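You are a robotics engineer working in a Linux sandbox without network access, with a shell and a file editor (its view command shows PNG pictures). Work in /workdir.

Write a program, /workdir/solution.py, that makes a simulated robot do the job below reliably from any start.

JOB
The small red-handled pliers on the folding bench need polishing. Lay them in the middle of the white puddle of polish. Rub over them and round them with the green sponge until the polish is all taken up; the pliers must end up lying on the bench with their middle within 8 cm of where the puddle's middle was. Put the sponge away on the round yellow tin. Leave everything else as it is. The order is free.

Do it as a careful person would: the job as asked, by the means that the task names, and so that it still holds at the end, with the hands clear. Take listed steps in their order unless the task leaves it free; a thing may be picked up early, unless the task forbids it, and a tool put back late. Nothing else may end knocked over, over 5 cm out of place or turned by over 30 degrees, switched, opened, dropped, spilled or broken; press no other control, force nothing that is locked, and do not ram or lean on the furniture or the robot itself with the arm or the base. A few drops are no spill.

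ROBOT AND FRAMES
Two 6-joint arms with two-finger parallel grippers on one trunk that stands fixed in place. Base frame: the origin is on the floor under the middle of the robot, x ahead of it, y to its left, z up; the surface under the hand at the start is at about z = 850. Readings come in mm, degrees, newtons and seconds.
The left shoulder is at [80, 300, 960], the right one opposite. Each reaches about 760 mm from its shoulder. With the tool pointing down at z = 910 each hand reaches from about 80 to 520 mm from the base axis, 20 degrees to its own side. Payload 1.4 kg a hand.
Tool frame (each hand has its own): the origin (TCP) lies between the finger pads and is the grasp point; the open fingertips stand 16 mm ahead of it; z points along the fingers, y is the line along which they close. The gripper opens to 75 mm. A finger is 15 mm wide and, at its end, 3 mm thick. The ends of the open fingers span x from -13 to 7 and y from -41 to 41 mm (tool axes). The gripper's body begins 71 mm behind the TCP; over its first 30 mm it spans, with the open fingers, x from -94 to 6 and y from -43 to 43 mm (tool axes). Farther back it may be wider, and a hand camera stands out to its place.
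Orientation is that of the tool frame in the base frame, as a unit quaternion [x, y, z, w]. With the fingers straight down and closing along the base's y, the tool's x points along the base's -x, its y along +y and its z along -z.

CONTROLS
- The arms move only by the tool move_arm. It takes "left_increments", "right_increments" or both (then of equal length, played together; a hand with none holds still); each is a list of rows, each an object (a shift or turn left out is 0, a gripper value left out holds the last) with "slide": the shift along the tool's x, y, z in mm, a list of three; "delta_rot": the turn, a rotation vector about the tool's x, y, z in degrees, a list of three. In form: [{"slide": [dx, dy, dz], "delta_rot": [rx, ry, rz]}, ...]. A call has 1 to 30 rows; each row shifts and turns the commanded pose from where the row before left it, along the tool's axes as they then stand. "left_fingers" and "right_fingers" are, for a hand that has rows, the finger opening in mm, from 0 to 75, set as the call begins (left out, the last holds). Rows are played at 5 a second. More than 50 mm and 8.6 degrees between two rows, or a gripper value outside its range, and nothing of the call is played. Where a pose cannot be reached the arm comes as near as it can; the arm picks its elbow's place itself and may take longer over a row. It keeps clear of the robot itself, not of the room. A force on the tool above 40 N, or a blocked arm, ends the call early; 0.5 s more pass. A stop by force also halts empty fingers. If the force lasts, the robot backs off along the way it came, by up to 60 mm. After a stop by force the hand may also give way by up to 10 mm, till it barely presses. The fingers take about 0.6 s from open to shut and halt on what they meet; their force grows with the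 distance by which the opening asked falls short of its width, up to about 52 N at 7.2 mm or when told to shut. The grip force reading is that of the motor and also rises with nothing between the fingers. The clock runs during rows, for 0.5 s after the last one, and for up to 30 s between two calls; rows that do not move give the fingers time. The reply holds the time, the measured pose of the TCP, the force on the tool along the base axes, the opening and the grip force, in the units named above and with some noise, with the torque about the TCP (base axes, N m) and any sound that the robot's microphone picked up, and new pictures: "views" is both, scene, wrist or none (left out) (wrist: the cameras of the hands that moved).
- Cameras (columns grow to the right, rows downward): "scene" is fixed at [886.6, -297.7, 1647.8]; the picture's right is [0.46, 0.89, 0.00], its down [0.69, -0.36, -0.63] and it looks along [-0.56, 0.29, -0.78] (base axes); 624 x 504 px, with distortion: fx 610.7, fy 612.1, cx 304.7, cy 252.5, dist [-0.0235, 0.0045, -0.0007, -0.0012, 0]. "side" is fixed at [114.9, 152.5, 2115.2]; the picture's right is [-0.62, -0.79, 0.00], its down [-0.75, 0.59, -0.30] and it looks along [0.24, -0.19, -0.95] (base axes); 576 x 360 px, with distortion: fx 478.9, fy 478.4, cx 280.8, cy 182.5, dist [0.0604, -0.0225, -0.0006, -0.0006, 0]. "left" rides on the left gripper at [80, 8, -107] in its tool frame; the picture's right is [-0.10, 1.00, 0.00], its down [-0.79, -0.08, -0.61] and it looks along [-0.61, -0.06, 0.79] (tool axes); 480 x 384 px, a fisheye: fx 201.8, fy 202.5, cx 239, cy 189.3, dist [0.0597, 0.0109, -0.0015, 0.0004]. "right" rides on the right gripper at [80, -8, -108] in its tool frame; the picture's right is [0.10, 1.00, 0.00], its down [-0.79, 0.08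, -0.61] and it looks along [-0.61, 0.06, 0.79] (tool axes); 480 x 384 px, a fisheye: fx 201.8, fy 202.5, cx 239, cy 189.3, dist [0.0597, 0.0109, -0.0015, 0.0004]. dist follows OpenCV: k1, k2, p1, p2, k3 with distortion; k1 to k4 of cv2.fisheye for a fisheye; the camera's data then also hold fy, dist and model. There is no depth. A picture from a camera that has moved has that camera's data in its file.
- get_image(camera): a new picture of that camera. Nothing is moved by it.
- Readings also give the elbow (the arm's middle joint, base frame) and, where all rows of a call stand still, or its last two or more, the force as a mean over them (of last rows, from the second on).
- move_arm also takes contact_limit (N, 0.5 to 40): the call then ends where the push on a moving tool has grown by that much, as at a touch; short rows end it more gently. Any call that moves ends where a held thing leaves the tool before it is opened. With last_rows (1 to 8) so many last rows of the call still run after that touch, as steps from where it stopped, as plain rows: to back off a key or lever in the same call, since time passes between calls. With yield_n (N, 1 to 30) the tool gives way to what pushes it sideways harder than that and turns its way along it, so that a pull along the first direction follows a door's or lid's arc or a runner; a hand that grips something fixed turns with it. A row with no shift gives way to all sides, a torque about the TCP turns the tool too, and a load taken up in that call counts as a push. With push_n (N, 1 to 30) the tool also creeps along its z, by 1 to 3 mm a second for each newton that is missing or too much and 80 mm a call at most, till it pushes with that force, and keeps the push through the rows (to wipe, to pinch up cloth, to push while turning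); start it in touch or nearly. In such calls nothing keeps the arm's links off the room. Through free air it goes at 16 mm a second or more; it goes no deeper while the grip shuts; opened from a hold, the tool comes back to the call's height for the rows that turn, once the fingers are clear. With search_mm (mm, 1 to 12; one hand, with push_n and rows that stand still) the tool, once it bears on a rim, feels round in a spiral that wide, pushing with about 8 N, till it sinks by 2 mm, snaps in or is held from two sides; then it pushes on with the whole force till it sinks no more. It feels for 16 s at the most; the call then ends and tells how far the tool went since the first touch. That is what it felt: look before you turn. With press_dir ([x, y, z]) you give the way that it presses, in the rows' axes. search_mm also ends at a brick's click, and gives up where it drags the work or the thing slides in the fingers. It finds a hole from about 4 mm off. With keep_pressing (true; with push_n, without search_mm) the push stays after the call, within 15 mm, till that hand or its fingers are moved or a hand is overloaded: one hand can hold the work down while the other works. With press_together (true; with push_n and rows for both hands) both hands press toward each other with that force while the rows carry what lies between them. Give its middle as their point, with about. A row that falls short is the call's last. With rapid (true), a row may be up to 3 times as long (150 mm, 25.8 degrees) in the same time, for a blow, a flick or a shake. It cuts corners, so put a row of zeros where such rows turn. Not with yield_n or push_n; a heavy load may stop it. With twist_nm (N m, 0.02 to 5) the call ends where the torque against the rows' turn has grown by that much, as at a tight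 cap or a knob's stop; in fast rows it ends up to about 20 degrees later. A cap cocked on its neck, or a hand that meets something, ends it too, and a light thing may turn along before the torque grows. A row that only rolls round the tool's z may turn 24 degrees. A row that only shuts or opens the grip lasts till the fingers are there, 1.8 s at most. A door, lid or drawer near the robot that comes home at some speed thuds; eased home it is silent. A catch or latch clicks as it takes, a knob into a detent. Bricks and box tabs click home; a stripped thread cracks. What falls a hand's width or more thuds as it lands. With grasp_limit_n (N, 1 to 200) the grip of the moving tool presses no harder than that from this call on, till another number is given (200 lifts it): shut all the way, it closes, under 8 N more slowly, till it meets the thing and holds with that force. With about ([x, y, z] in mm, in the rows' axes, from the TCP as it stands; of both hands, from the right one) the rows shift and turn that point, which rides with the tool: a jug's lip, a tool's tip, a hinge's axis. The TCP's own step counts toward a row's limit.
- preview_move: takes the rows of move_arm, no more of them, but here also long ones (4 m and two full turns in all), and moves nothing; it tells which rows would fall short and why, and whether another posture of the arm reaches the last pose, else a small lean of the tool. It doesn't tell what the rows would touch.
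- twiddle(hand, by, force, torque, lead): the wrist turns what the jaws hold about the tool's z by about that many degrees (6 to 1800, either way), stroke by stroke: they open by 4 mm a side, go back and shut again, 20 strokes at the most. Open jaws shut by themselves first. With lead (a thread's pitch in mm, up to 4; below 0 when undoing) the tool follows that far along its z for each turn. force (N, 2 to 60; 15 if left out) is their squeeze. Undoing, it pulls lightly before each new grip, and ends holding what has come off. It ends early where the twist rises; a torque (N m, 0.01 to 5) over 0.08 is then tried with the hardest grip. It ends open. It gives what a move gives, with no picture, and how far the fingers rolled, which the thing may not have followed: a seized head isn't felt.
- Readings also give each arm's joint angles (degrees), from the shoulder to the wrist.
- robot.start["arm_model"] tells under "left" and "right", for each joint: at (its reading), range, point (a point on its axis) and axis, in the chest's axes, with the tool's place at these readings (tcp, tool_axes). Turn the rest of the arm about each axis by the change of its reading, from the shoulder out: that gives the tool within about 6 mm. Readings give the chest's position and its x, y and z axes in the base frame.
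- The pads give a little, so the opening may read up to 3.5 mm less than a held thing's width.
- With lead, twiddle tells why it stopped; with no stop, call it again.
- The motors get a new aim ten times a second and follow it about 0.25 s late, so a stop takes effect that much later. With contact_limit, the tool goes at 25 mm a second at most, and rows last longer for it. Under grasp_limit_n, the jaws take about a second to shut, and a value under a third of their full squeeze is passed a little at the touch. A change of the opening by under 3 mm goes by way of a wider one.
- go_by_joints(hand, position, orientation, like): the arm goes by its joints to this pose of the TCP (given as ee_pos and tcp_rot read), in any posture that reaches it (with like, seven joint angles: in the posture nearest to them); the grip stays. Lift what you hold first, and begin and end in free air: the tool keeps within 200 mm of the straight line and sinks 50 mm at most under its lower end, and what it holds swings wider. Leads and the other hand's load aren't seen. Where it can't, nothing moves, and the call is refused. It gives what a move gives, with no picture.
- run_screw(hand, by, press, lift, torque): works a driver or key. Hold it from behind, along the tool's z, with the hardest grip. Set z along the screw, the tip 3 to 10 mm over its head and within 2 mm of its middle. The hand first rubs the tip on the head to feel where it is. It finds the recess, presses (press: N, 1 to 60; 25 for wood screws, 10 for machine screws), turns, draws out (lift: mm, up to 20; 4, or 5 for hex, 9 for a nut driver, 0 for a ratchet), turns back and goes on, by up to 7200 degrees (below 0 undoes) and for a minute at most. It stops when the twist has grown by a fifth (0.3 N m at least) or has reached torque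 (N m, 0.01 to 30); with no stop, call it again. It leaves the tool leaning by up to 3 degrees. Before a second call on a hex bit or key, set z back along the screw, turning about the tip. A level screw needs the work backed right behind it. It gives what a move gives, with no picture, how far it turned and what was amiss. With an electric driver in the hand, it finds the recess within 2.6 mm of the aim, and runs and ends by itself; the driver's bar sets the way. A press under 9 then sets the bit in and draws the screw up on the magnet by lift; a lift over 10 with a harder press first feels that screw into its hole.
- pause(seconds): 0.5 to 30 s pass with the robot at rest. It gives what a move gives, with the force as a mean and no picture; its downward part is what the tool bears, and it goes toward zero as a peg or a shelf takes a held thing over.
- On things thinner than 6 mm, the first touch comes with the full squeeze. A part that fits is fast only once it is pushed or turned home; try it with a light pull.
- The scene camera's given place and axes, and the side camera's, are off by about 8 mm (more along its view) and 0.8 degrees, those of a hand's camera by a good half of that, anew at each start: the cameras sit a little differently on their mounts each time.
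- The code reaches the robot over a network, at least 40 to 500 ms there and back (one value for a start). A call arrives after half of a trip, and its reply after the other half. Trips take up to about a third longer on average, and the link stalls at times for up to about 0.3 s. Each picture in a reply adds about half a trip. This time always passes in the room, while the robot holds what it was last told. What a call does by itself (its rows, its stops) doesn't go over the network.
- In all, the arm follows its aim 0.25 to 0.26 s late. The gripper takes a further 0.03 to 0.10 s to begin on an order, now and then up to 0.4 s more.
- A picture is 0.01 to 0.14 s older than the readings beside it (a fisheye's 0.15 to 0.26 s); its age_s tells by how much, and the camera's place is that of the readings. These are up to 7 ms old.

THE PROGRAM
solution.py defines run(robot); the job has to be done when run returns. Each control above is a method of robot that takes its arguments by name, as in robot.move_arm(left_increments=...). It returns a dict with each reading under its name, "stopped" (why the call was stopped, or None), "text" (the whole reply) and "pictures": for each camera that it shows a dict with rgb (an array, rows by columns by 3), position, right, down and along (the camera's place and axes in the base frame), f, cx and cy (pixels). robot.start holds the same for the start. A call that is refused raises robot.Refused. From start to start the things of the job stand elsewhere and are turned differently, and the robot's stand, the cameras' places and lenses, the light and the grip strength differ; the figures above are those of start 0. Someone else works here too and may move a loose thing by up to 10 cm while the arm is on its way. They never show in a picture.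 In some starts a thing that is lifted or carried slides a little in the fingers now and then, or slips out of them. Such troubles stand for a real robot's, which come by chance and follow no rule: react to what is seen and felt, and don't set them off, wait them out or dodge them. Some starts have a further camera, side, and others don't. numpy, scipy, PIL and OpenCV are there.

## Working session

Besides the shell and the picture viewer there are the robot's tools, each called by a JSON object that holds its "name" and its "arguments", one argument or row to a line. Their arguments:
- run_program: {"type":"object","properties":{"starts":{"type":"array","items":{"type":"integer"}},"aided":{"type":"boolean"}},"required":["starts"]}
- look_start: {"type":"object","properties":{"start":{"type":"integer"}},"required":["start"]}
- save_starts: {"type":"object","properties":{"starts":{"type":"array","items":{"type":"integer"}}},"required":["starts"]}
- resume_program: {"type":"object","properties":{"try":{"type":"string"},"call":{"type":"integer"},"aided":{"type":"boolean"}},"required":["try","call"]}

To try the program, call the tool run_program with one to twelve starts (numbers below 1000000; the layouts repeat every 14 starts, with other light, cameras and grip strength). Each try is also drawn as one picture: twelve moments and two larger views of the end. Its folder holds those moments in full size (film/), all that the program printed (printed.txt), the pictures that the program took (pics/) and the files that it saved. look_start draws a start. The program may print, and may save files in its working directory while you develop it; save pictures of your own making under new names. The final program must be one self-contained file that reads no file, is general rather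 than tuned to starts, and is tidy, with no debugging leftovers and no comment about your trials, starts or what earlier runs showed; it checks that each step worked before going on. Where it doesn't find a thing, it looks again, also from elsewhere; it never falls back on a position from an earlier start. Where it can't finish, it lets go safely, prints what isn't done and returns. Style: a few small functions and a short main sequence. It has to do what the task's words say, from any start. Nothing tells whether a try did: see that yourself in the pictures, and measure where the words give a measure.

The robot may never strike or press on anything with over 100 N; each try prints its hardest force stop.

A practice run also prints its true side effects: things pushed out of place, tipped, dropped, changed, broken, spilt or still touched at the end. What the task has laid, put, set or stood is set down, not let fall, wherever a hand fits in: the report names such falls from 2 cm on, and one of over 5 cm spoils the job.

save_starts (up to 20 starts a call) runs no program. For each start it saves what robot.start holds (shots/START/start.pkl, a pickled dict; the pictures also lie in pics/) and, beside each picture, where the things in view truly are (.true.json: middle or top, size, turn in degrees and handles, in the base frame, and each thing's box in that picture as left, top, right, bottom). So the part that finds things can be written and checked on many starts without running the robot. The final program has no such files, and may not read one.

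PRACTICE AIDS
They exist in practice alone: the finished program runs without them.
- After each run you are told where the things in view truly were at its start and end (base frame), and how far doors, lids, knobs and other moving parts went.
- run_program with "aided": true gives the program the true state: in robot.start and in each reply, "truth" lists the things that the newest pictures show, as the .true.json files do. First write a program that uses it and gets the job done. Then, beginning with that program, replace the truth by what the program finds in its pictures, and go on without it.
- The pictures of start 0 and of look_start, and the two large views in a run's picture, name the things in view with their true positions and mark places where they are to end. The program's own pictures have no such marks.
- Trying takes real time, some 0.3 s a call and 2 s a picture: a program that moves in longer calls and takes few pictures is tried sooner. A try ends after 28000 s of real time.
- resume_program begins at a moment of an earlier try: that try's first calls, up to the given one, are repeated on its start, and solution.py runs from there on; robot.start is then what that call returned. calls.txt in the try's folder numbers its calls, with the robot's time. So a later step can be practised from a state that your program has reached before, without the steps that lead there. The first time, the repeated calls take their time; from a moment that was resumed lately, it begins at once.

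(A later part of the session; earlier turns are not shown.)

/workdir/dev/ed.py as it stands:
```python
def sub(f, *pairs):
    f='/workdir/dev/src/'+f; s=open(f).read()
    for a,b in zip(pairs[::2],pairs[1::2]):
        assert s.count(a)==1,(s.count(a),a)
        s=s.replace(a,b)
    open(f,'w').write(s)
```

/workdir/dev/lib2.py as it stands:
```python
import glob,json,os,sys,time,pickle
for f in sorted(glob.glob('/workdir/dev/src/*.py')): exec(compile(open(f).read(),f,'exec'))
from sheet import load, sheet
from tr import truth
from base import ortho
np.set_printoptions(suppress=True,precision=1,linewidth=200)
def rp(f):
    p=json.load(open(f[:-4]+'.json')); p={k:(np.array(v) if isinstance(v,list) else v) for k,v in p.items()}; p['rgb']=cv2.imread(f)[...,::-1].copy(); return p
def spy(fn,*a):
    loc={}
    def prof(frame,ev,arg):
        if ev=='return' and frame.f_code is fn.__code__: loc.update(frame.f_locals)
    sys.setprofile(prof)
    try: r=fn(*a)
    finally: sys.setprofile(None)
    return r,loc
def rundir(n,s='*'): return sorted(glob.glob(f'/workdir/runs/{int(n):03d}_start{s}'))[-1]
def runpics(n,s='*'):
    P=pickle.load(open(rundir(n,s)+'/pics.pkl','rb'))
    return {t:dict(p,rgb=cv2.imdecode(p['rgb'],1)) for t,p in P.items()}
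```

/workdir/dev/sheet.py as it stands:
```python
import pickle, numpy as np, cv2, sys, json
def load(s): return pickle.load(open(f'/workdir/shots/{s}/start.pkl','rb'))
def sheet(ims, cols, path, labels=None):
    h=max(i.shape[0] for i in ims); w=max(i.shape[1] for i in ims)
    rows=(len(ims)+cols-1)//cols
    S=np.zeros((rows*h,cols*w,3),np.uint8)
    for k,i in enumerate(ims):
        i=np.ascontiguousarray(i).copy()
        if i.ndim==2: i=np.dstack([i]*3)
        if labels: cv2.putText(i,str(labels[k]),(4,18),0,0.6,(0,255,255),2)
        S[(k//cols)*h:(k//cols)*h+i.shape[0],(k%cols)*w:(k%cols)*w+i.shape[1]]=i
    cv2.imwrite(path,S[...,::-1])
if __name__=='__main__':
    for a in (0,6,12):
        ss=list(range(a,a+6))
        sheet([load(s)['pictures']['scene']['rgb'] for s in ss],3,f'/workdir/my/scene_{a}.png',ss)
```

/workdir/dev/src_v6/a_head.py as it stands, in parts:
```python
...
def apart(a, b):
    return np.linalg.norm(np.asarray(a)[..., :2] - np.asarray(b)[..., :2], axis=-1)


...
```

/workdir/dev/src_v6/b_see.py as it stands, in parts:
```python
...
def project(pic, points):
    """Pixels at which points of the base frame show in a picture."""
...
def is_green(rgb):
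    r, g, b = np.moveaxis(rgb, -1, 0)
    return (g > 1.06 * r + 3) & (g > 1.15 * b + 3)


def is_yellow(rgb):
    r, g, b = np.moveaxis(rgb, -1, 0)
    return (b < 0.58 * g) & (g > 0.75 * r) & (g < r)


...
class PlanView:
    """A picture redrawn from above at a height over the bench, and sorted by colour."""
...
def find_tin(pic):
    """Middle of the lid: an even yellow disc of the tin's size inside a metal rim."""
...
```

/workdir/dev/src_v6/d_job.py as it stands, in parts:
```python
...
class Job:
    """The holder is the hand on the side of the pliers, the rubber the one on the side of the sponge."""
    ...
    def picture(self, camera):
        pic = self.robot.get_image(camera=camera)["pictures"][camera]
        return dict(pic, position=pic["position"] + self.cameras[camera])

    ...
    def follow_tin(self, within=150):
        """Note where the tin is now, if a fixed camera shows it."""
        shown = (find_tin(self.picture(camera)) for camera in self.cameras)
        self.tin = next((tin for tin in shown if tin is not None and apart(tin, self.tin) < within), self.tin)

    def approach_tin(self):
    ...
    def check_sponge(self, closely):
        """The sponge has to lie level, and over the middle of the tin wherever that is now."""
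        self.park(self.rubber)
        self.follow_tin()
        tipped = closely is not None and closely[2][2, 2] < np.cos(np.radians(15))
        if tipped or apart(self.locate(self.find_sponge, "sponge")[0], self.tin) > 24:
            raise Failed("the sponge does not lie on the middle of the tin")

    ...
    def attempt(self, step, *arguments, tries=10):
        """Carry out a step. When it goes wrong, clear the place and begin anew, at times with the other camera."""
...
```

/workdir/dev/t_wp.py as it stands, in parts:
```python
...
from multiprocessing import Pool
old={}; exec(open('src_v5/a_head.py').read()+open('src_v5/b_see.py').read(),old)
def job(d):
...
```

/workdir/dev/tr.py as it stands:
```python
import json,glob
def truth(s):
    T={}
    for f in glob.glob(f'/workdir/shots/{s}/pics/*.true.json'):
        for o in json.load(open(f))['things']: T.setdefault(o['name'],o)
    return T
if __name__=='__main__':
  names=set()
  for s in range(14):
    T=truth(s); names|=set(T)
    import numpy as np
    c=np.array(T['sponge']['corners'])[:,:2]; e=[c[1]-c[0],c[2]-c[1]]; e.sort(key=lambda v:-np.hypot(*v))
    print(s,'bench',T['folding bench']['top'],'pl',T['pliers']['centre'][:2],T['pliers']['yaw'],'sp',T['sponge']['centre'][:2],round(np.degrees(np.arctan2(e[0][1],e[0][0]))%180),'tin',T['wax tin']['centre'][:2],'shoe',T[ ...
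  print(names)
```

View /workdir/my/ends38.png

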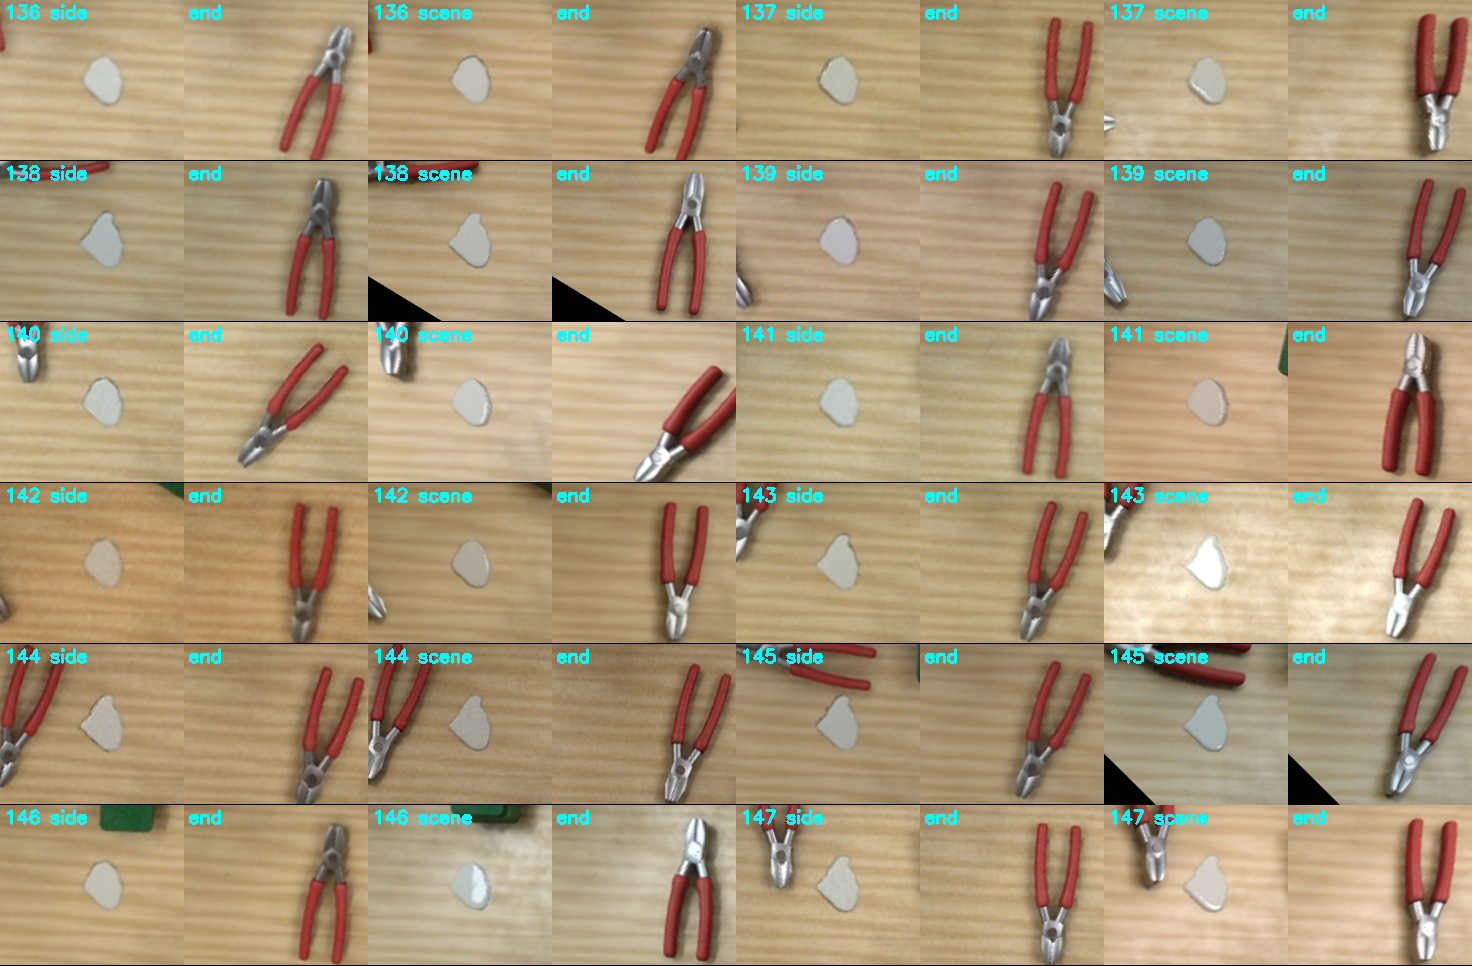

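View /workdir/my/a.png

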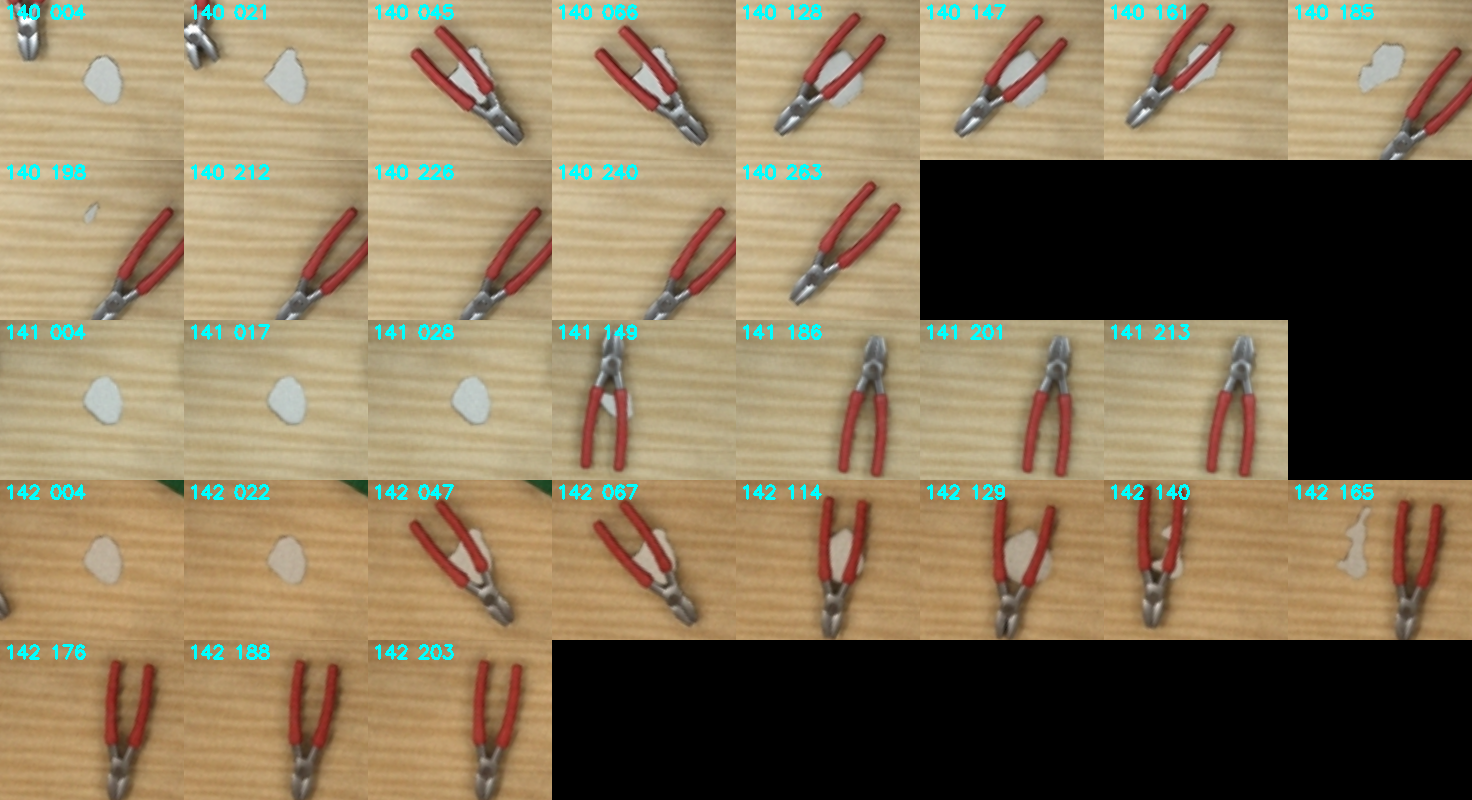

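```bash
cd /workdir/dev; ls /workdir/runs/038_start141/pics | grep png | head -32 | tr '\n' ' '; cat > t_141.py <<'EOF'
from lib2 import *
d='/workdir/runs/038_start141/pics/'
ims=[];lab=[]
F=[f for f in sorted(glob.glob(d+'*.png')) if 10<=int(f.split('/')[-1][:3])<=50]
exp=None
for f in F:
    p=rp(f); n=f.split('/')[-1][:-4]
    if 'right' in n:
        r,loc=spy(find_pliers,p,exp); im=p['rgb']
    else:
        r,loc=spy(find_pliers,p); exp=r
        u,v=project(p,np.array([420,-200,860.])).astype(int)
        im=cv2.resize(p['rgb'][max(v-96,0):v+96,max(0,u-120):u+120],(480,384),interpolation=cv2.INTER_CUBIC)
    print(n,p['position'],r,loc['best'],loc['misfit'](loc['best']))
    ims.append(im); lab.append(n)
for s in (125,139):
    F=sorted(glob.glob(f'/workdir/runs/03[78]_start{s}/pics/*_scene.png')); p=rp(F[-1]); t=find_tin(rp(F[1]))
    rgb = cv2.GaussianBlur(p["rgb"].astype(np.float32), (0, 0), 0.7) * PlanView(p).gain
    m=ndi.binary_closing(ndi.binary_opening(is_yellow(rgb)|is_green(rgb)),iterations=5)
    im=p['rgb'].copy(); im[m&~ndi.binary_erosion(m)]=(255,0,255)
    u,v=project(p,t).astype(int)
    ims.append(cv2.resize(np.pad(im,((0,99),(0,99),(0,0)))[max(v-64,0):v+64,max(0,u-80):u+80],(480,384),interpolation=cv2.INTER_CUBIC)); lab.append(s)
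sheet([cv2.resize(i,(360,288)) for i in ims],4,'/workdir/my/a.png',lab)
EOF
python3 t_141.py
```

```text
000_left.png 000_right.png 000_scene.png 000_side.png 004_side.png 005_scene.png 006_side.png 007_side.png 008_side.png 009_side.png 010_side.png 014_right.png 017_side.png 018_scene.png 019_side.png 022_right.png 025_right.png 028_side.png 031_right.png 034_right.png 037_scene.png 040_right.png 043_right.png 059_scene.png 060_scene.png 064_left.png 066_left.png 076_scene.png 079_right.png 082_right.png 121_scene.png 136_scene.png 010_side [ 407.1 -160.9 1868.5] (array([ 405.4, -193.9,  858. ]), np.float64(-166.25103446407246), np.float64(0.25262949077684804)) [ 405.4 -193.9  193.7    0.3   -0.    -0. ] -1.060447212315795
014_right [ 306.  -226.1  969.2] (array([ 442.1, -224.1,  867.3]), np.float64(-178.8791737834045), np.float64(0.000812156726503606)) [ 454.5 -223.9 -178.9    0.     9.3    2.9] -0.9922743874461725
017_side [ 407.1 -160.9 1868.5] None [ 524.8 -364.5   -0.9  102.4   -0.     0. ] -0.670924193005223
018_scene [ 781.6  657.7 1484.1] (array([ 424.2, -251.1,  858. ]), np.float64(-179.26021478608357), np.float64(0.4858867299667903)) [ 424.3 -251.1  180.7    0.5   -0.     0. ] -1.0898870182941056
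019_side [ 407.1 -160.9 1868.5] (array([ 429.2, -251.3,  858. ]), np.float64(169.3872465387396), np.float64(20.725169555899054)) [ 429.2 -251.3  169.4   20.7   -0.    -0. ] -0.918799661035423
022_right [ 299.9 -235.1  992.5] None [ 449.2 -237.5  172.7   20.1   -0.9    2.8] -0.6829909732977871
025_right [ 315.1 -236.9 1049.1] None [ 444.4 -239.6  172.4   20.6    0.9   -0.1] -0.6752824596274382
028_side [ 407.1 -160.9 1868.5] (array([ 428.6, -254.8,  858. ]), np.float64(165.41015153505293), np.float64(29.33751294028236)) [ 428.6 -254.8  165.4   29.3    0.    -0. ] -0.9040284343540239
031_right [ 292.3 -226.7  993.2] None [ 448.6 -243.1  167.6   29.2    6.5    1.5] -0.632563859592864
034_right [ 308.2 -231.  1048.6] None [ 444.2 -243.3  168.3   29.     1.8    0.6] -0.6637017377586275
037_scene [ 781.6  657.7 1484.1] (array([ 424.2, -251.3,  858. ]), np.float64(-179.10356200636255), np.float64(0.251325522466385)) [ 424.2 -251.3  180.9   -0.3    0.     0. ] -1.090187773750101
040_right [ 322.  -256.6  971.3] (array([ 443. , -231.1,  866. ]), np.float64(-178.3943729861225), np.float64(5.409408226432705e-05)) [ 452.2 -229.2 -178.4   -0.     8.     2.4] -1.0338381104903627
043_right [ 331.5 -249.2  954.7] (array([ 442.7, -230.7,  864.7]), np.float64(-178.20396933271536), np.float64(0.0030046002223395036)) [ 450.9 -229.3 -178.2    0.     6.7    2.5] -1.041830689990313
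```

View /workdir/my/a.png

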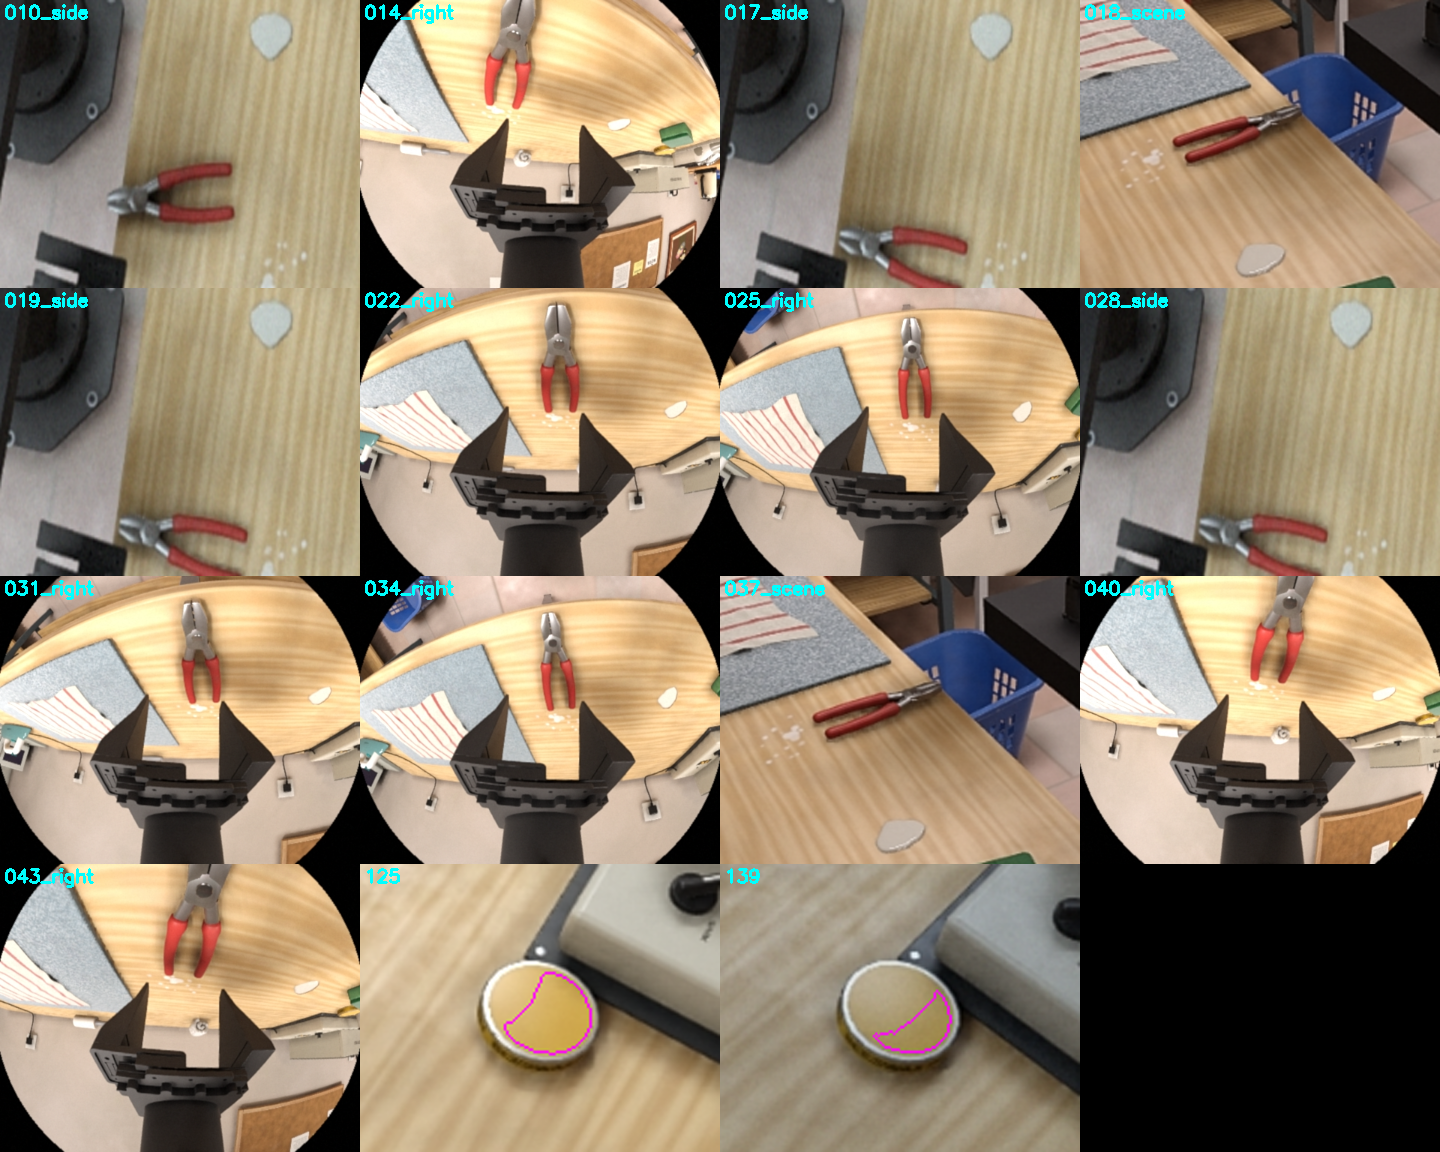

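```bash
cd /workdir/dev; cat > e.py <<'EOF'
from ed import sub
sub("b_see.py",
'''    r, g, b = np.moveaxis(rgb, -1, 0)
    return (b < 0.58 * g) & (g > 0.75 * r) & (g < r)
''',
'''    r, g, b = np.moveaxis(rgb + 0.01, -1, 0)
    return ndi.binary_opening((b < 0.7 * g) & (g < r) & (g / r > np.maximum(0.75, 0.435 + 0.6 * b / g)), iterations=2)
''')
sub("d_job.py",
'''        """Note where the tin is now, if a fixed camera shows it."""
        shown = (find_tin(self.picture(camera)) for camera in self.cameras)
        self.tin = next((tin for tin in shown if tin is not None and apart(tin, self.tin) < within), self.tin)
''',
'''        """Note where a fixed camera shows the tin now. The second one counts only beyond what the two may differ."""
        for camera, doubt in zip(self.cameras, (0, 18)):
            if (tin := find_tin(self.picture(camera))) is not None and doubt <= apart(tin, self.tin) < within:
                self.tin = tin
                return
''',
'''"sponge")[0], self.tin) > 24:''','''"sponge")[0], self.tin) > 26:''')
EOF
python3 e.py; cat > x_regrasp.py <<'EOF'

_D = {}
_at = Job.approach_tin
def _at2(self):
    r = _at(self)
    if not _D.get("t"):
        _D["t"] = 1
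        x = [o for o in self.robot.start["truth"] if o["name"] == "wax tin"][0]["centre"]
        off = {(613, 244): (26, 0), (613, 130): (0, 33), (569, 119): (0, -30), (515, 200): (20, 0), (545, 241): (-38, 0), (684, 131): (0, -50), (594, 300): (-55, 0), (638, 195): (0, 45)}.get((round(x[0]), round(x[1])), (0, 32))
        r = r + [*off, 0]
    return r
Job.approach_tin = _at2
def _run(robot):
    job = Job(robot)
    job.attempt(job.survey, tries=2)
    job.attempt(job.take_sponge)
    print(job.attempt(job.put_sponge_away, tries=4))
    for hand in (job.rubber, job.holder):
        job.attempt(job.retire, hand)
EOF
./mk.sh x_regrasp.py; diff -r src src_v6
```

```text
diff -r src/b_see.py src_v6/b_see.py
52,53c52,53
<     r, g, b = np.moveaxis(rgb + 0.01, -1, 0)
<     return ndi.binary_opening((b < 0.7 * g) & (g < r) & (g / r > np.maximum(0.75, 0.435 + 0.6 * b / g)), iterations=2)
---
>     r, g, b = np.moveaxis(rgb, -1, 0)
>     return (b < 0.58 * g) & (g > 0.75 * r) & (g < r)
diff -r src/d_job.py src_v6/d_job.py
336,340c336,338
<         """Note where a fixed camera shows the tin now. The second one counts only beyond what the two may differ."""
<         for camera, doubt in zip(self.cameras, (0, 18)):
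<             if (tin := find_tin(self.picture(camera))) is not None and doubt <= apart(tin, self.tin) < within:
<                 self.tin = tin
<                 return
---
>         """Note where the tin is now, if a fixed camera shows it."""
>         shown = (find_tin(self.picture(camera)) for camera in self.cameras)
>         self.tin = next((tin for tin in shown if tin is not None and apart(tin, self.tin) < within), self.tin)
372c370
<         if tipped or apart(self.locate(self.find_sponge, "sponge")[0], self.tin) > 26:
---
>         if tipped or apart(self.locate(self.find_sponge, "sponge")[0], self.tin) > 24:
```

{"name": "run_program", "arguments": {
  "starts": [145,142,143,144,146,147,141,138],
  "aided": true
}}

```text
start 145: the program ran to its end; ended at 110 s after 69 calls; force stops 0; side effects: none; picture: runs/039_start145/film.png
truly, at the start (base frame, mm): pliers middle [425.0, -103.0, 858.0], turned -100.0 degrees; folding bench top [688.0, -300.0, 850.0], turned -90.0 degrees; sponge middle [431.0, 83.0, 866.0]; wax tin middle [515.0, 200.0, 859.0], turned 6.0 degrees; shoe middle [508.0, 381.0, 887.0], turned -90.0 degrees; shoe middle [508.0, 499.0, 887.0], turned -90.0 degrees; shoe dryer dial middle [738.0, 255.0, 914.0], turned to 0.0 degrees (shut 0.0, open 90.0); ironing pad middle [578.0, -700.0, 854.0], turned -90.0 degrees; tea towel middle [578.0, -703.0, 859.0], its own corners [[429.0, -506.0, 859.0], [429.0, -868.0, 862.0], [709.0, -887.0, 860.0], [708.0, -526.0, 865.0]], 100% lying open
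truly, at the end (base frame, mm): pliers middle [425.0, -103.0, 858.0], turned -100.0 degrees; folding bench top [688.0, -300.0, 850.0], turned -90.0 degrees; sponge middle [550.0, 196.0, 884.0]; wax tin middle [515.0, 200.0, 859.0], turned 6.0 degrees; shoe middle [508.0, 381.0, 887.0], turned -90.0 degrees; shoe middle [508.0, 499.0, 887.0], turned -90.0 degrees
truly, parts that move: shoe dryer dial turns from 0 (shut) to 90 (open) degrees: 0 at the start, 0 to 0 on the way, 0 at the end; shoe dryer lid turns from 0 (shut) to 100 (open) degrees: -0 at the start, -0 to -0 on the way, -0 at the end
Trouble: the sponge does not lie on the middle of the tin.
Trouble: the left hand does not find the sponge.
Trouble: the left hand does not find the sponge.
Trouble: the left hand does not find the sponge.
False

start 142: the program ran to its end; ended at 54 s after 42 calls; force stops 0; side effects: none; picture: runs/039_start142/film.png
truly, at the start (base frame, mm): pliers middle [525.0, -188.0, 858.0], turned 39.0 degrees; folding bench top [688.0, -250.0, 850.0], turned -90.0 degrees; sponge middle [381.0, 97.0, 866.0]; wax tin middle [613.0, 244.0, 859.0], turned -37.0 degrees; shoe middle [508.0, 431.0, 887.0], turned -90.0 degrees; shoe middle [508.0, 549.0, 887.0], turned -90.0 degrees; shoe dryer dial middle [738.0, 305.0, 914.0], turned to 0.0 degrees (shut 0.0, open 90.0); ironing pad middle [578.0, -650.0, 854.0], turned -90.0 degrees; tea towel middle [578.0, -653.0, 859.0], its own corners [[429.0, -456.0, 859.0], [429.0, -818.0, 862.0], [709.0, -837.0, 860.0], [708.0, -476.0, 865.0]], 100% lying open
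truly, at the end (base frame, mm): pliers middle [525.0, -188.0, 858.0], turned 39.0 degrees; folding bench top [688.0, -250.0, 850.0], turned -90.0 degrees; sponge middle [625.0, 233.0, 884.0]; wax tin middle [613.0, 244.0, 859.0], turned -37.0 degrees; shoe middle [508.0, 431.0, 887.0], turned -90.0 degrees; shoe middle [508.0, 549.0, 887.0], turned -90.0 degrees
truly, parts that move: shoe dryer dial turns from 0 (shut) to 90 (open) degrees: 0 at the start, 0 to 0 on the way, 0 at the end; shoe dryer lid turns from 0 (shut) to 100 (open) degrees: -0 at the start, -0 to -0 on the way, -0 at the end
True

start 143: the program ran to its end; ended at 90 s after 66 calls; force stops 0; side effects: none; picture: runs/039_start143/film.png
truly, at the start (base frame, mm): pliers middle [428.0, -176.0, 858.0], turned -18.0 degrees; folding bench top [688.0, -300.0, 850.0], turned -90.0 degrees; sponge middle [433.0, 175.0, 866.0]; wax tin middle [613.0, 130.0, 859.0], turned 59.0 degrees; shoe middle [508.0, 381.0, 887.0], turned -90.0 degrees; shoe middle [508.0, 499.0, 887.0], turned -90.0 degrees; shoe dryer dial middle [738.0, 255.0, 914.0], turned to 0.0 degrees (shut 0.0, open 90.0); ironing pad middle [578.0, -700.0, 854.0], turned -90.0 degrees; tea towel middle [578.0, -703.0, 859.0], its own corners [[429.0, -506.0, 859.0], [429.0, -868.0, 862.0], [709.0, -887.0, 860.0], [708.0, -526.0, 865.0]], 100% lying open
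truly, at the end (base frame, mm): pliers middle [428.0, -176.0, 858.0], turned -18.0 degrees; folding bench top [688.0, -300.0, 850.0], turned -90.0 degrees; sponge middle [613.0, 128.0, 884.0]; wax tin middle [613.0, 130.0, 859.0], turned 59.0 degrees; shoe middle [508.0, 381.0, 887.0], turned -90.0 degrees; shoe middle [508.0, 499.0, 887.0], turned -90.0 degrees
truly, parts that move: shoe dryer dial turns from 0 (shut) to 90 (open) degrees: 0 at the start, 0 to 0 on the way, 0 at the end; shoe dryer lid turns from 0 (shut) to 100 (open) degrees: -0 at the start, -0 to -0 on the way, -0 at the end
Trouble: the sponge does not lie on the middle of the tin.
True

start 144: the program ran to its end; ended at 100 s after 68 calls; force stops 0; side effects: none; picture: runs/039_start144/film.png
truly, at the start (base frame, mm): pliers middle [504.0, -169.0, 858.0], turned -20.0 degrees; folding bench top [688.0, -300.0, 850.0], turned -90.0 degrees; sponge middle [389.0, 161.0, 866.0]; wax tin middle [569.0, 119.0, 859.0], turned 100.0 degrees; shoe middle [508.0, 381.0, 887.0], turned -90.0 degrees; shoe middle [508.0, 499.0, 887.0], turned -90.0 degrees; shoe dryer dial middle [738.0, 255.0, 914.0], turned to 0.0 degrees (shut 0.0, open 90.0); ironing pad middle [578.0, -700.0, 854.0], turned -90.0 degrees; tea towel middle [578.0, -703.0, 859.0], its own corners [[429.0, -506.0, 859.0], [429.0, -868.0, 862.0], [709.0, -887.0, 860.0], [708.0, -526.0, 865.0]], 100% lying open
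truly, at the end (base frame, mm): pliers middle [504.0, -169.0, 858.0], turned -20.0 degrees; folding bench top [688.0, -300.0, 850.0], turned -90.0 degrees; sponge middle [568.0, 119.0, 884.0]; wax tin middle [569.0, 119.0, 859.0], turned 100.0 degrees; shoe middle [508.0, 381.0, 887.0], turned -90.0 degrees; shoe middle [508.0, 499.0, 887.0], turned -90.0 degrees
truly, parts that move: shoe dryer dial turns from 0 (shut) to 90 (open) degrees: 0 at the start, 0 to 0 on the way, 0 at the end
Trouble: the sponge does not lie on the middle of the tin.
True

start 146: the program ran to its end; ended at 81 s after 70 calls; force stops 0; side effects: none; picture: runs/039_start146/film.png
truly, at the start (base frame, mm): pliers middle [446.0, -265.0, 858.0], turned -167.0 degrees; folding bench top [688.0, -250.0, 850.0], turned -90.0 degrees; sponge middle [395.0, 20.0, 866.0]; wax tin middle [545.0, 241.0, 859.0], turned 117.0 degrees; shoe middle [508.0, 431.0, 887.0], turned -90.0 degrees; shoe middle [508.0, 549.0, 887.0], turned -90.0 degrees; shoe dryer dial middle [738.0, 305.0, 914.0], turned to 0.0 degrees (shut 0.0, open 90.0); ironing pad middle [578.0, -650.0, 854.0], turned -90.0 degrees; tea towel middle [578.0, -653.0, 859.0], its own corners [[429.0, -456.0, 859.0], [429.0, -818.0, 862.0], [709.0, -837.0, 860.0], [708.0, -476.0, 865.0]], 100% lying open
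truly, at the end (base frame, mm): pliers middle [446.0, -265.0, 858.0], turned -167.0 degrees; folding bench top [688.0, -250.0, 850.0], turned -90.0 degrees; sponge middle [553.0, 242.0, 884.0]; wax tin middle [545.0, 241.0, 859.0], turned 117.0 degrees; shoe middle [508.0, 431.0, 887.0], turned -90.0 degrees; shoe middle [508.0, 549.0, 887.0], turned -90.0 degrees
truly, parts that move: shoe dryer dial turns from 0 (shut) to 90 (open) degrees: 0 at the start, 0 to 0 on the way, 0 at the end; shoe dryer lid turns from 0 (shut) to 100 (open) degrees: -0 at the start, -0 to -0 on the way, -0 at the end
Trouble: the sponge does not lie on the middle of the tin.
True

start 147: the program ran to its end; ended at 114 s after 69 calls; force stops 0; side effects: none; picture: runs/039_start147/film.png
truly, at the start (base frame, mm): pliers middle [433.0, -94.0, 858.0], turned 2.0 degrees; folding bench top [688.0, -250.0, 850.0], turned -90.0 degrees; sponge middle [483.0, 139.0, 866.0]; wax tin middle [684.0, 131.0, 859.0], turned 46.0 degrees; shoe middle [508.0, 431.0, 887.0], turned -90.0 degrees; shoe middle [508.0, 549.0, 887.0], turned -90.0 degrees; shoe dryer dial middle [738.0, 305.0, 914.0], turned to 0.0 degrees (shut 0.0, open 90.0); ironing pad middle [578.0, -650.0, 854.0], turned -90.0 degrees; tea towel middle [578.0, -653.0, 859.0], its own corners [[429.0, -456.0, 859.0], [429.0, -818.0, 862.0], [709.0, -837.0, 860.0], [708.0, -476.0, 865.0]], 100% lying open
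truly, at the end (base frame, mm): pliers middle [433.0, -94.0, 858.0], turned 2.0 degrees; folding bench top [688.0, -250.0, 850.0], turned -90.0 degrees; sponge middle [676.0, 141.0, 884.0]; wax tin middle [684.0, 131.0, 859.0], turned 46.0 degrees; shoe middle [508.0, 431.0, 887.0], turned -90.0 degrees; shoe middle [508.0, 549.0, 887.0], turned -90.0 degrees
truly, parts that move: shoe dryer dial turns from 0 (shut) to 90 (open) degrees: 0 at the start, 0 to 0 on the way, 0 at the end; shoe dryer lid turns from 0 (shut) to 100 (open) degrees: -0 at the start, -0 to -0 on the way, -0 at the end
Trouble: the sponge does not lie on the middle of the tin.
True

start 141: the program ran to its end; ended at 130 s after 83 calls; force stops 0; side effects: none; picture: runs/039_start141/film.png
truly, at the start (base frame, mm): pliers middle [404.0, -184.0, 858.0], turned -166.0 degrees; folding bench top [688.0, -250.0, 850.0], turned -90.0 degrees; sponge middle [474.0, 156.0, 866.0]; wax tin middle [594.0, 300.0, 859.0], turned 160.0 degrees; shoe middle [508.0, 431.0, 887.0], turned -90.0 degrees; shoe middle [508.0, 549.0, 887.0], turned -90.0 degrees; shoe dryer dial middle [738.0, 305.0, 914.0], turned to 0.0 degrees (shut 0.0, open 90.0); ironing pad middle [578.0, -650.0, 854.0], turned -90.0 degrees; tea towel middle [578.0, -653.0, 859.0], its own corners [[429.0, -456.0, 859.0], [429.0, -818.0, 862.0], [709.0, -837.0, 860.0], [708.0, -476.0, 865.0]], 100% lying open
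truly, at the end (base frame, mm): pliers middle [404.0, -184.0, 858.0], turned -166.0 degrees; folding bench top [688.0, -250.0, 850.0], turned -90.0 degrees; sponge middle [612.0, 302.0, 884.0]; wax tin middle [594.0, 301.0, 859.0], turned 159.0 degrees; shoe middle [508.0, 431.0, 887.0], turned -90.0 degrees; shoe middle [508.0, 549.0, 887.0], turned -90.0 degrees
truly, parts that move: shoe dryer dial turns from 0 (shut) to 90 (open) degrees: 0 at the start, 0 to 0 on the way, 0 at the end; shoe dryer lid turns from 0 (shut) to 100 (open) degrees: -0 at the start, -0 to -0 on the way, -0 at the end
Trouble: the sponge does not lie on the middle of the tin.
True

start 138: the program ran to its end; ended at 54 s after 39 calls; force stops 0; side effects: none; picture: runs/039_start138/film.png
truly, at the start (base frame, mm): pliers middle [409.0, -93.0, 858.0], turned -79.0 degrees; folding bench top [688.0, -250.0, 850.0], turned -90.0 degrees; sponge middle [396.0, 189.0, 866.0]; wax tin middle [638.0, 195.0, 859.0], turned -8.0 degrees; shoe middle [508.0, 431.0, 887.0], turned -90.0 degrees; shoe middle [508.0, 549.0, 887.0], turned -90.0 degrees; shoe dryer dial middle [738.0, 305.0, 914.0], turned to 0.0 degrees (shut 0.0, open 90.0); ironing pad middle [578.0, -650.0, 854.0], turned -90.0 degrees; tea towel middle [578.0, -653.0, 859.0], its own corners [[429.0, -456.0, 859.0], [429.0, -818.0, 862.0], [709.0, -837.0, 860.0], [708.0, -476.0, 865.0]], 100% lying open
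truly, at the end (base frame, mm): pliers middle [409.0, -93.0, 858.0], turned -79.0 degrees; folding bench top [688.0, -250.0, 850.0], turned -90.0 degrees; sponge middle [634.0, 202.0, 884.0]; wax tin middle [638.0, 195.0, 859.0], turned -8.0 degrees; shoe middle [508.0, 431.0, 887.0], turned -90.0 degrees; shoe middle [508.0, 549.0, 887.0], turned -90.0 degrees
truly, parts that move: shoe dryer dial turns from 0 (shut) to 90 (open) degrees: 0 at the start, 0 to 0 on the way, 0 at the end; shoe dryer lid turns from 0 (shut) to 100 (open) degrees: -0 at the start, -0 to -0 on the way, -0 at the end
True
```

```bash
cd /workdir/dev; for s in 145 141 138; do echo == $s; sed -n '/put_sponge_away/,$p' ../runs/039_start$s/log.txt | grep -E "find_|TRUE|!!|correct|touch_down" | cut -c1-190 | head -42; done; cat > t_145.py <<'EOF'
from lib2 import *
P=runpics(39,145)
ims=[];lab=[]
for n,p in P.items():
    if not n.endswith('left') or int(n.split('_')[0])<20: continue
    rgb = cv2.GaussianBlur(p["rgb"].astype(np.float32), (0, 0), 0.7) * PlanView(p).gain
    m=ndi.binary_closing(ndi.binary_opening(is_yellow(rgb)),iterations=5)
    im=p['rgb'].copy(); im[m&~ndi.binary_erosion(m)]=(255,0,255)
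    ims.append(cv2.resize(im[0:200,130:430],(450,300))); lab.append(n)
sheet(ims[:6],3,'/workdir/my/a.png',lab)
EOF
python3 t_145.py
```

```text
== 145
23/29/103        TRUE sponge [487.0, 108.0, 907.0] [928.0]
24/30/108     find_tin_closely <24_left> -> [523.1 200.7 868.6]
25/30/111       find_tin <25_side> -> None
26/30/114       find_tin <26_scene> -> [508. 208. 868.]
27/32/122      TRUE sponge [539.0, 199.0, 902.0] [923.0]
28/34/128      TRUE sponge [543.0, 198.0, 892.0] [913.0]
29/35/135      TRUE sponge [548.0, 197.0, 885.0] [904.0]
29/35/135   touch_down left [537.2 202.  892.7] -> None | aim [537.  202.5 881.4 -12.3  45.    0. ] lag [ 7.1 -2.7 17.8] w 29.8 sq 12.3 F [1.3, -0.1, 4.8]
31/37/146        TRUE sponge [550.0, 196.0, 884.0] [900.0]
33/40/155   find_sponge <33_left> 18.0 -> None
35/43/162       find_tin <35_side> -> None
36/43/164       find_tin <36_scene> -> None
37/43/166     find_sponge <37_side> 18.0 -> ([540.8 187.7 884.2],169.4,rot[ 0.  0. -0.])
37/43/166     find_sponge  <37_side> -> ([540.8 187.7 884.2],169.4,rot[ 0.  0. -0.])
37/43/166     !! check_sponge: the sponge does not lie on the middle of the tin
37/43/166     correct left [0. 0. 0.] -> None | aim [275.7 306.9 985.    0.   10.    0. ] lag [ 3.8  0.  -0.2] w 75.0 sq 0.0 F [2.9, -1.5, 1.6]
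37/43/166     correct right [0. 0. 0.] -> None | aim [ 279.9 -300.2  985.     0.    10.     0. ] lag [ 3.5 -0.2  2.9] w 75.0 sq 0.0 F [2.1, -0.4, 0.2]
38/43/167     find_sponge <38_side> 18.0 -> ([540.8 187.8 884.2],-10.0,rot[ 0.  0. -0.])
38/43/167     find_sponge  <38_side> -> ([540.8 187.8 884.2],-10.0,rot[ 0.  0. -0.])
41/48/176       find_sponge <41_left> 18.0 -> None
41/48/176       find_sponge <41_left> -> None
41/48/176       find_sponge  <41_left> -> None
46/61/198       find_sponge <46_left> 18.0 -> None
46/61/198       find_sponge <46_left> -> None
46/61/198       find_sponge  <46_left> -> None
46/61/198       !! look_closely: the left hand does not find the sponge
47/65/205     correct left [0. 0. 0.] -> None | aim [275.7 306.9 985.    0.   10.    0. ] lag [ 2.  -0.8  0.1] w 75.0 sq 0.0 F [5.1, -1.0, 1.8]
47/65/205     correct right [0. 0. 0.] -> None | aim [ 279.9 -300.2  985.     0.    10.     0. ] lag [ 3.5 -0.2  2.9] w 75.0 sq 0.0 F [1.2, -0.9, -0.1]
48/65/207     find_sponge <48_side> 18.0 -> ([540.8 187.8 884.2],-10.2,rot[ 0.  0. -0.])
48/65/207     find_sponge  <48_side> -> ([540.8 187.8 884.2],-10.2,rot[ 0.  0. -0.])
51/69/216       find_sponge <51_left> 18.0 -> None
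51/69/216       find_sponge <51_left> -> None
51/69/216       find_sponge  <51_left> -> None
56/83/240       find_sponge <56_left> 18.0 -> None
56/83/240       find_sponge <56_left> -> None
56/83/240       find_sponge  <56_left> -> None
56/83/240       !! look_closely: the left hand does not find the sponge
57/87/247     correct left [0. 0. 0.] -> None | aim [275.7 306.9 985.    0.   10.    0. ] lag [ 2.7 -1.1  0.7] w 75.0 sq 0.1 F [3.2, -1.5, -0.3]
57/87/247     correct right [0. 0. 0.] -> None | aim [ 279.9 -300.2  985.     0.    10.     0. ] lag [ 3.5 -0.2  2.9] w 75.0 sq 0.0 F [0.5, -0.2, 0.3]
58/87/249     find_sponge <58_scene> 18.0 -> ([539.1 201.9 884.1],-6.6,rot[ 0.2  0.  -0. ])
58/87/249     find_sponge  <58_scene> -> ([539.1 201.9 884.1],-6.6,rot[ 0.2  0.  -0. ])
61/92/258       find_sponge <61_left> 18.0 -> None
== 141
23/37/111        TRUE sponge [584.0, 203.0, 910.0] [931.0]
24/38/116        TRUE sponge [584.0, 203.0, 911.0] [931.0]
24/38/116     find_tin_closely <24_left> -> [607.  305.9 870.1]
25/38/120       find_tin <25_side> -> None
26/38/124       find_tin <26_scene> -> [596.5 298.  868. ]
27/41/133      TRUE sponge [541.0, 294.0, 895.0] [915.0]
28/42/138      TRUE sponge [542.0, 294.0, 893.0] [913.0]
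29/43/145      TRUE sponge [547.0, 294.0, 886.0] [905.0]
29/43/145   touch_down left [546.  306.  902.2] -> None | aim [546.7 307.5 895.2  -0.8  40.    0. ] lag [ 4.6 -1.5 12.7] w 29.0 sq 11.2 F [-0.7, -0.7, 4.2]
31/46/155        TRUE sponge [541.0, 294.0, 880.0] [910.0]
33/48/162   find_sponge <33_left> 18.0 -> ([550.1 304.4 894.1],-1.1,rot[ -3.1 -16.1  -0.4])
35/51/169       find_tin <35_side> -> None
36/51/172       find_tin <36_scene> -> None
36/51/172     !! check_sponge: the sponge does not lie on the middle of the tin
36/51/172     correct left [0. 0. 0.] -> None | aim [282.1 312.4 985.    0.   10.    0. ] lag [1.9 0.9 2. ] w 75.0 sq 0.0 F [3.1, -2.2, 0.7]
36/51/172     correct right [0. 0. 0.] -> None | aim [ 280.  -299.9  985.     0.    10.     0. ] lag [-0.3 -0.1 -0.2] w 75.0 sq 0.0 F [1.0, -0.4, 0.8]
37/51/174     find_sponge <37_side> 18.0 -> None
37/51/174     find_sponge <37_side> -> None
37/51/174     find_sponge  <37_side> -> None
38/51/176     find_sponge <38_scene> 18.0 -> None
38/51/177     find_sponge <38_scene> -> None
38/51/177     find_sponge  <38_scene> -> None
40/57/183     find_sponge <40_right> 18.0 -> None
40/57/184     find_sponge <40_right> -> None
40/57/184     find_sponge  <40_right> -> None
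42/61/192     find_sponge <42_right> 18.0 -> None
42/61/192     find_sponge <42_right> -> None
42/61/192     find_sponge  <42_right> -> None
44/65/200     find_sponge <44_right> 18.0 -> None
44/65/200     find_sponge <44_right> -> None
44/65/200     find_sponge  <44_right> -> None
46/70/210     find_sponge <46_right> 18.0 -> None
46/70/210     find_sponge <46_right> -> None
46/70/210     find_sponge  <46_right> -> None
49/79/228     find_sponge <49_left> 18.0 -> None
49/79/228     find_sponge <49_left> -> None
49/79/228     find_sponge  <49_left> -> None
51/83/237     find_sponge <51_left> 18.0 -> None
51/83/237     find_sponge <51_left> -> None
51/83/237     find_sponge  <51_left> -> None
53/87/246     find_sponge <53_left> 18.0 -> ([549.9 303.6 893.1],-1.5,rot[ -2.3 -12.2  -0.2])
53/87/246     find_sponge <53_left> -> ([550.5 303.4 888.8],-0.5,rot[ -1.6 -22.1  -0.3])
== 138
23/33/105        TRUE sponge [622.0, 109.0, 917.0] [936.0]
24/34/111     find_tin_closely <24_left> -> [635.6 192.8 865.9]
25/34/115       find_tin <25_side> -> [638.7 193.3 868. ]
26/37/125      TRUE sponge [632.0, 224.0, 895.0] [914.0]
27/38/131      TRUE sponge [632.0, 225.0, 900.0] [919.0]
28/39/137      TRUE sponge [634.0, 226.0, 900.0] [920.0]
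29/41/146      TRUE sponge [641.0, 226.0, 887.0] [905.0]
29/41/146   touch_down left [629.6 238.6 889.8] -> None | aim [634.7 250.3 882.   -6.9  40.    0. ] lag [  0.  -13.7  15.2] w 29.0 sq 11.8 F [-0.4, -2.0, 2.0]
31/43/158        TRUE sponge [638.0, 224.0, 886.0] [905.0]
32/45/167        TRUE sponge [638.0, 222.0, 908.0] [951.0]
33/46/173      TRUE sponge [638.0, 221.0, 908.0] [951.0]
33/46/173   find_sponge <33_left> 18.0 -> None
34/51/185          TRUE sponge [634.0, 202.0, 884.0] [900.0]
35/51/187       find_tin <35_side> -> None
36/51/190       find_tin <36_scene> -> None
37/51/192     find_sponge <37_side> 18.0 -> ([634.3 200.6 884. ],144.2,rot[ 0.   0.1 -0. ])
37/51/192     find_sponge  <37_side> -> ([634.3 200.6 884. ],144.2,rot[ 0.   0.1 -0. ])
37/51/192   correct left [0. 0. 0.] -> None | aim [276.2 308.  985.    0.   10.    0. ] lag [ 1.9  0.4 -2.1] w 75.0 sq 0.0 F [2.3, -0.5, 1.4]
37/51/192   correct right [0. 0. 0.] -> None | aim [ 280.1 -300.   985.     0.    10.     0. ] lag [ 2.3 -0.1  0.1] w 75.0 sq 0.1 F [1.5, -1.3, -0.1]
```

```bash
cd /workdir/dev; sed -n '/put_sponge_away/,$p' ../runs/039_start138/log.txt | sed -n 8,32p | cut -c1-200; cat >> t_145.py <<'EOF'
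ims=ims[:3];lab=lab[:3]
P=runpics(39,138)
ims.append(cv2.resize(P['33_left']['rgb'][:300,20:470],(450,300))); lab.append('138')
for s,n,c in ((138,'30_scene',(638,200)),(138,'36_scene',(638,200)),(141,'37_side',(560,300)),(141,'38_scene',(560,300))):
    p=runpics(39,s)[n]
    u,v=project(p,np.array([*c,880.])).astype(int)
    ims.append(cv2.resize(np.pad(p['rgb'],((99,99),(99,99),(0,0)))[v+49:v+149,u+24:u+174],(450,300),interpolation=cv2.INTER_CUBIC)); lab.append(f'{s} {n}')
sheet(ims,3,'/workdir/my/a.png',lab)
EOF
python3 t_145.py
```

```text
24/34/111     follow_tin 
25/34/115       find_tin <25_side> -> [638.7 193.3 868. ]
25/34/115   approach_tin  -> [635.6 192.8 865.9]
26/37/125      TRUE sponge [632.0, 224.0, 895.0] [914.0]
26/37/125   move left -> None | aim [629.6 238.6 913.8  -6.9  40.    0. ] lag [-2.9 -6.1 -7.2] w 29.0 sq 12.3 F [6.3, -2.7, 0.9]
27/38/131      TRUE sponge [632.0, 225.0, 900.0] [919.0]
27/38/131   move left -> None | aim [631.9 243.4 919.5  -6.9  40.    0. ] lag [-4.6 -9.2 -7.5] w 29.0 sq 12.9 F [2.8, -1.5, -1.3]
27/38/131   settle left [629.6 238.6 913.8  -6.9  40.    0. ] 5 -> None | aim [631.9 243.4 919.5  -6.9  40.    0. ] lag [-4.6 -9.2 -7.5] w 29.0 sq 12.9 F [2.8, -1.5, -1.3]
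28/39/137      TRUE sponge [634.0, 226.0, 900.0] [920.0]
28/39/137   move left -> None | aim [634.2 247.8 909.3  -6.9  40.    0. ] lag [ -5.1 -11.8   2.8] w 29.0 sq 12.0 F [0.4, -1.3, 0.7]
29/41/146      TRUE sponge [641.0, 226.0, 887.0] [905.0]
29/41/146   move left -> None | aim [634.7 250.3 882.   -6.9  40.    0. ] lag [  0.  -13.7  15.2] w 29.0 sq 11.8 F [-0.4, -2.0, 2.0]
29/41/146   touch_down left [629.6 238.6 889.8] -> None | aim [634.7 250.3 882.   -6.9  40.    0. ] lag [  0.  -13.7  15.2] w 29.0 sq 11.8 F [-0.4, -2.0, 2.0]
30/41/149   let_go  left
31/43/158        TRUE sponge [638.0, 224.0, 886.0] [905.0]
31/43/158     fingers left 75 -> None | aim [634.7 250.3 882.   -6.9  40.    0. ] lag [ -1.8 -11.2   7.6] w 75.0 sq 0.1 F [-2.4, -1.6, 1.6]
32/45/167        TRUE sponge [638.0, 222.0, 908.0] [951.0]
32/45/167     move left -> None | aim [632.9 239.1 954.6  -6.9  40.    0. ] lag [-2.4 -1.4 -8.2] w 75.0 sq 0.1 F [-0.7, 0.2, -1.9]
33/46/173      TRUE sponge [638.0, 221.0, 908.0] [951.0]
33/46/173   look left -> <33_left> | aim [632.9 239.1 954.6  -6.9  40.    0. ] lag [-2.3 -1.4 -8.1] w 75.0 sq 0.0 F [-0.6, 0.2, -1.8] cam [-7.4  0.5  0. ]
33/46/173   find_sponge <33_left> 18.0 -> None
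33/46/173   check_sponge  None
33/46/173     park  left
34/51/185          TRUE sponge [634.0, 202.0, 884.0] [900.0]
34/51/185       move left -> None | aim [276.2 308.  985.    0.   10.    0. ] lag [ 1.9  0.4 -2.1] w 75.0 sq 0.0 F [2.3, -0.5, 1.4]
```

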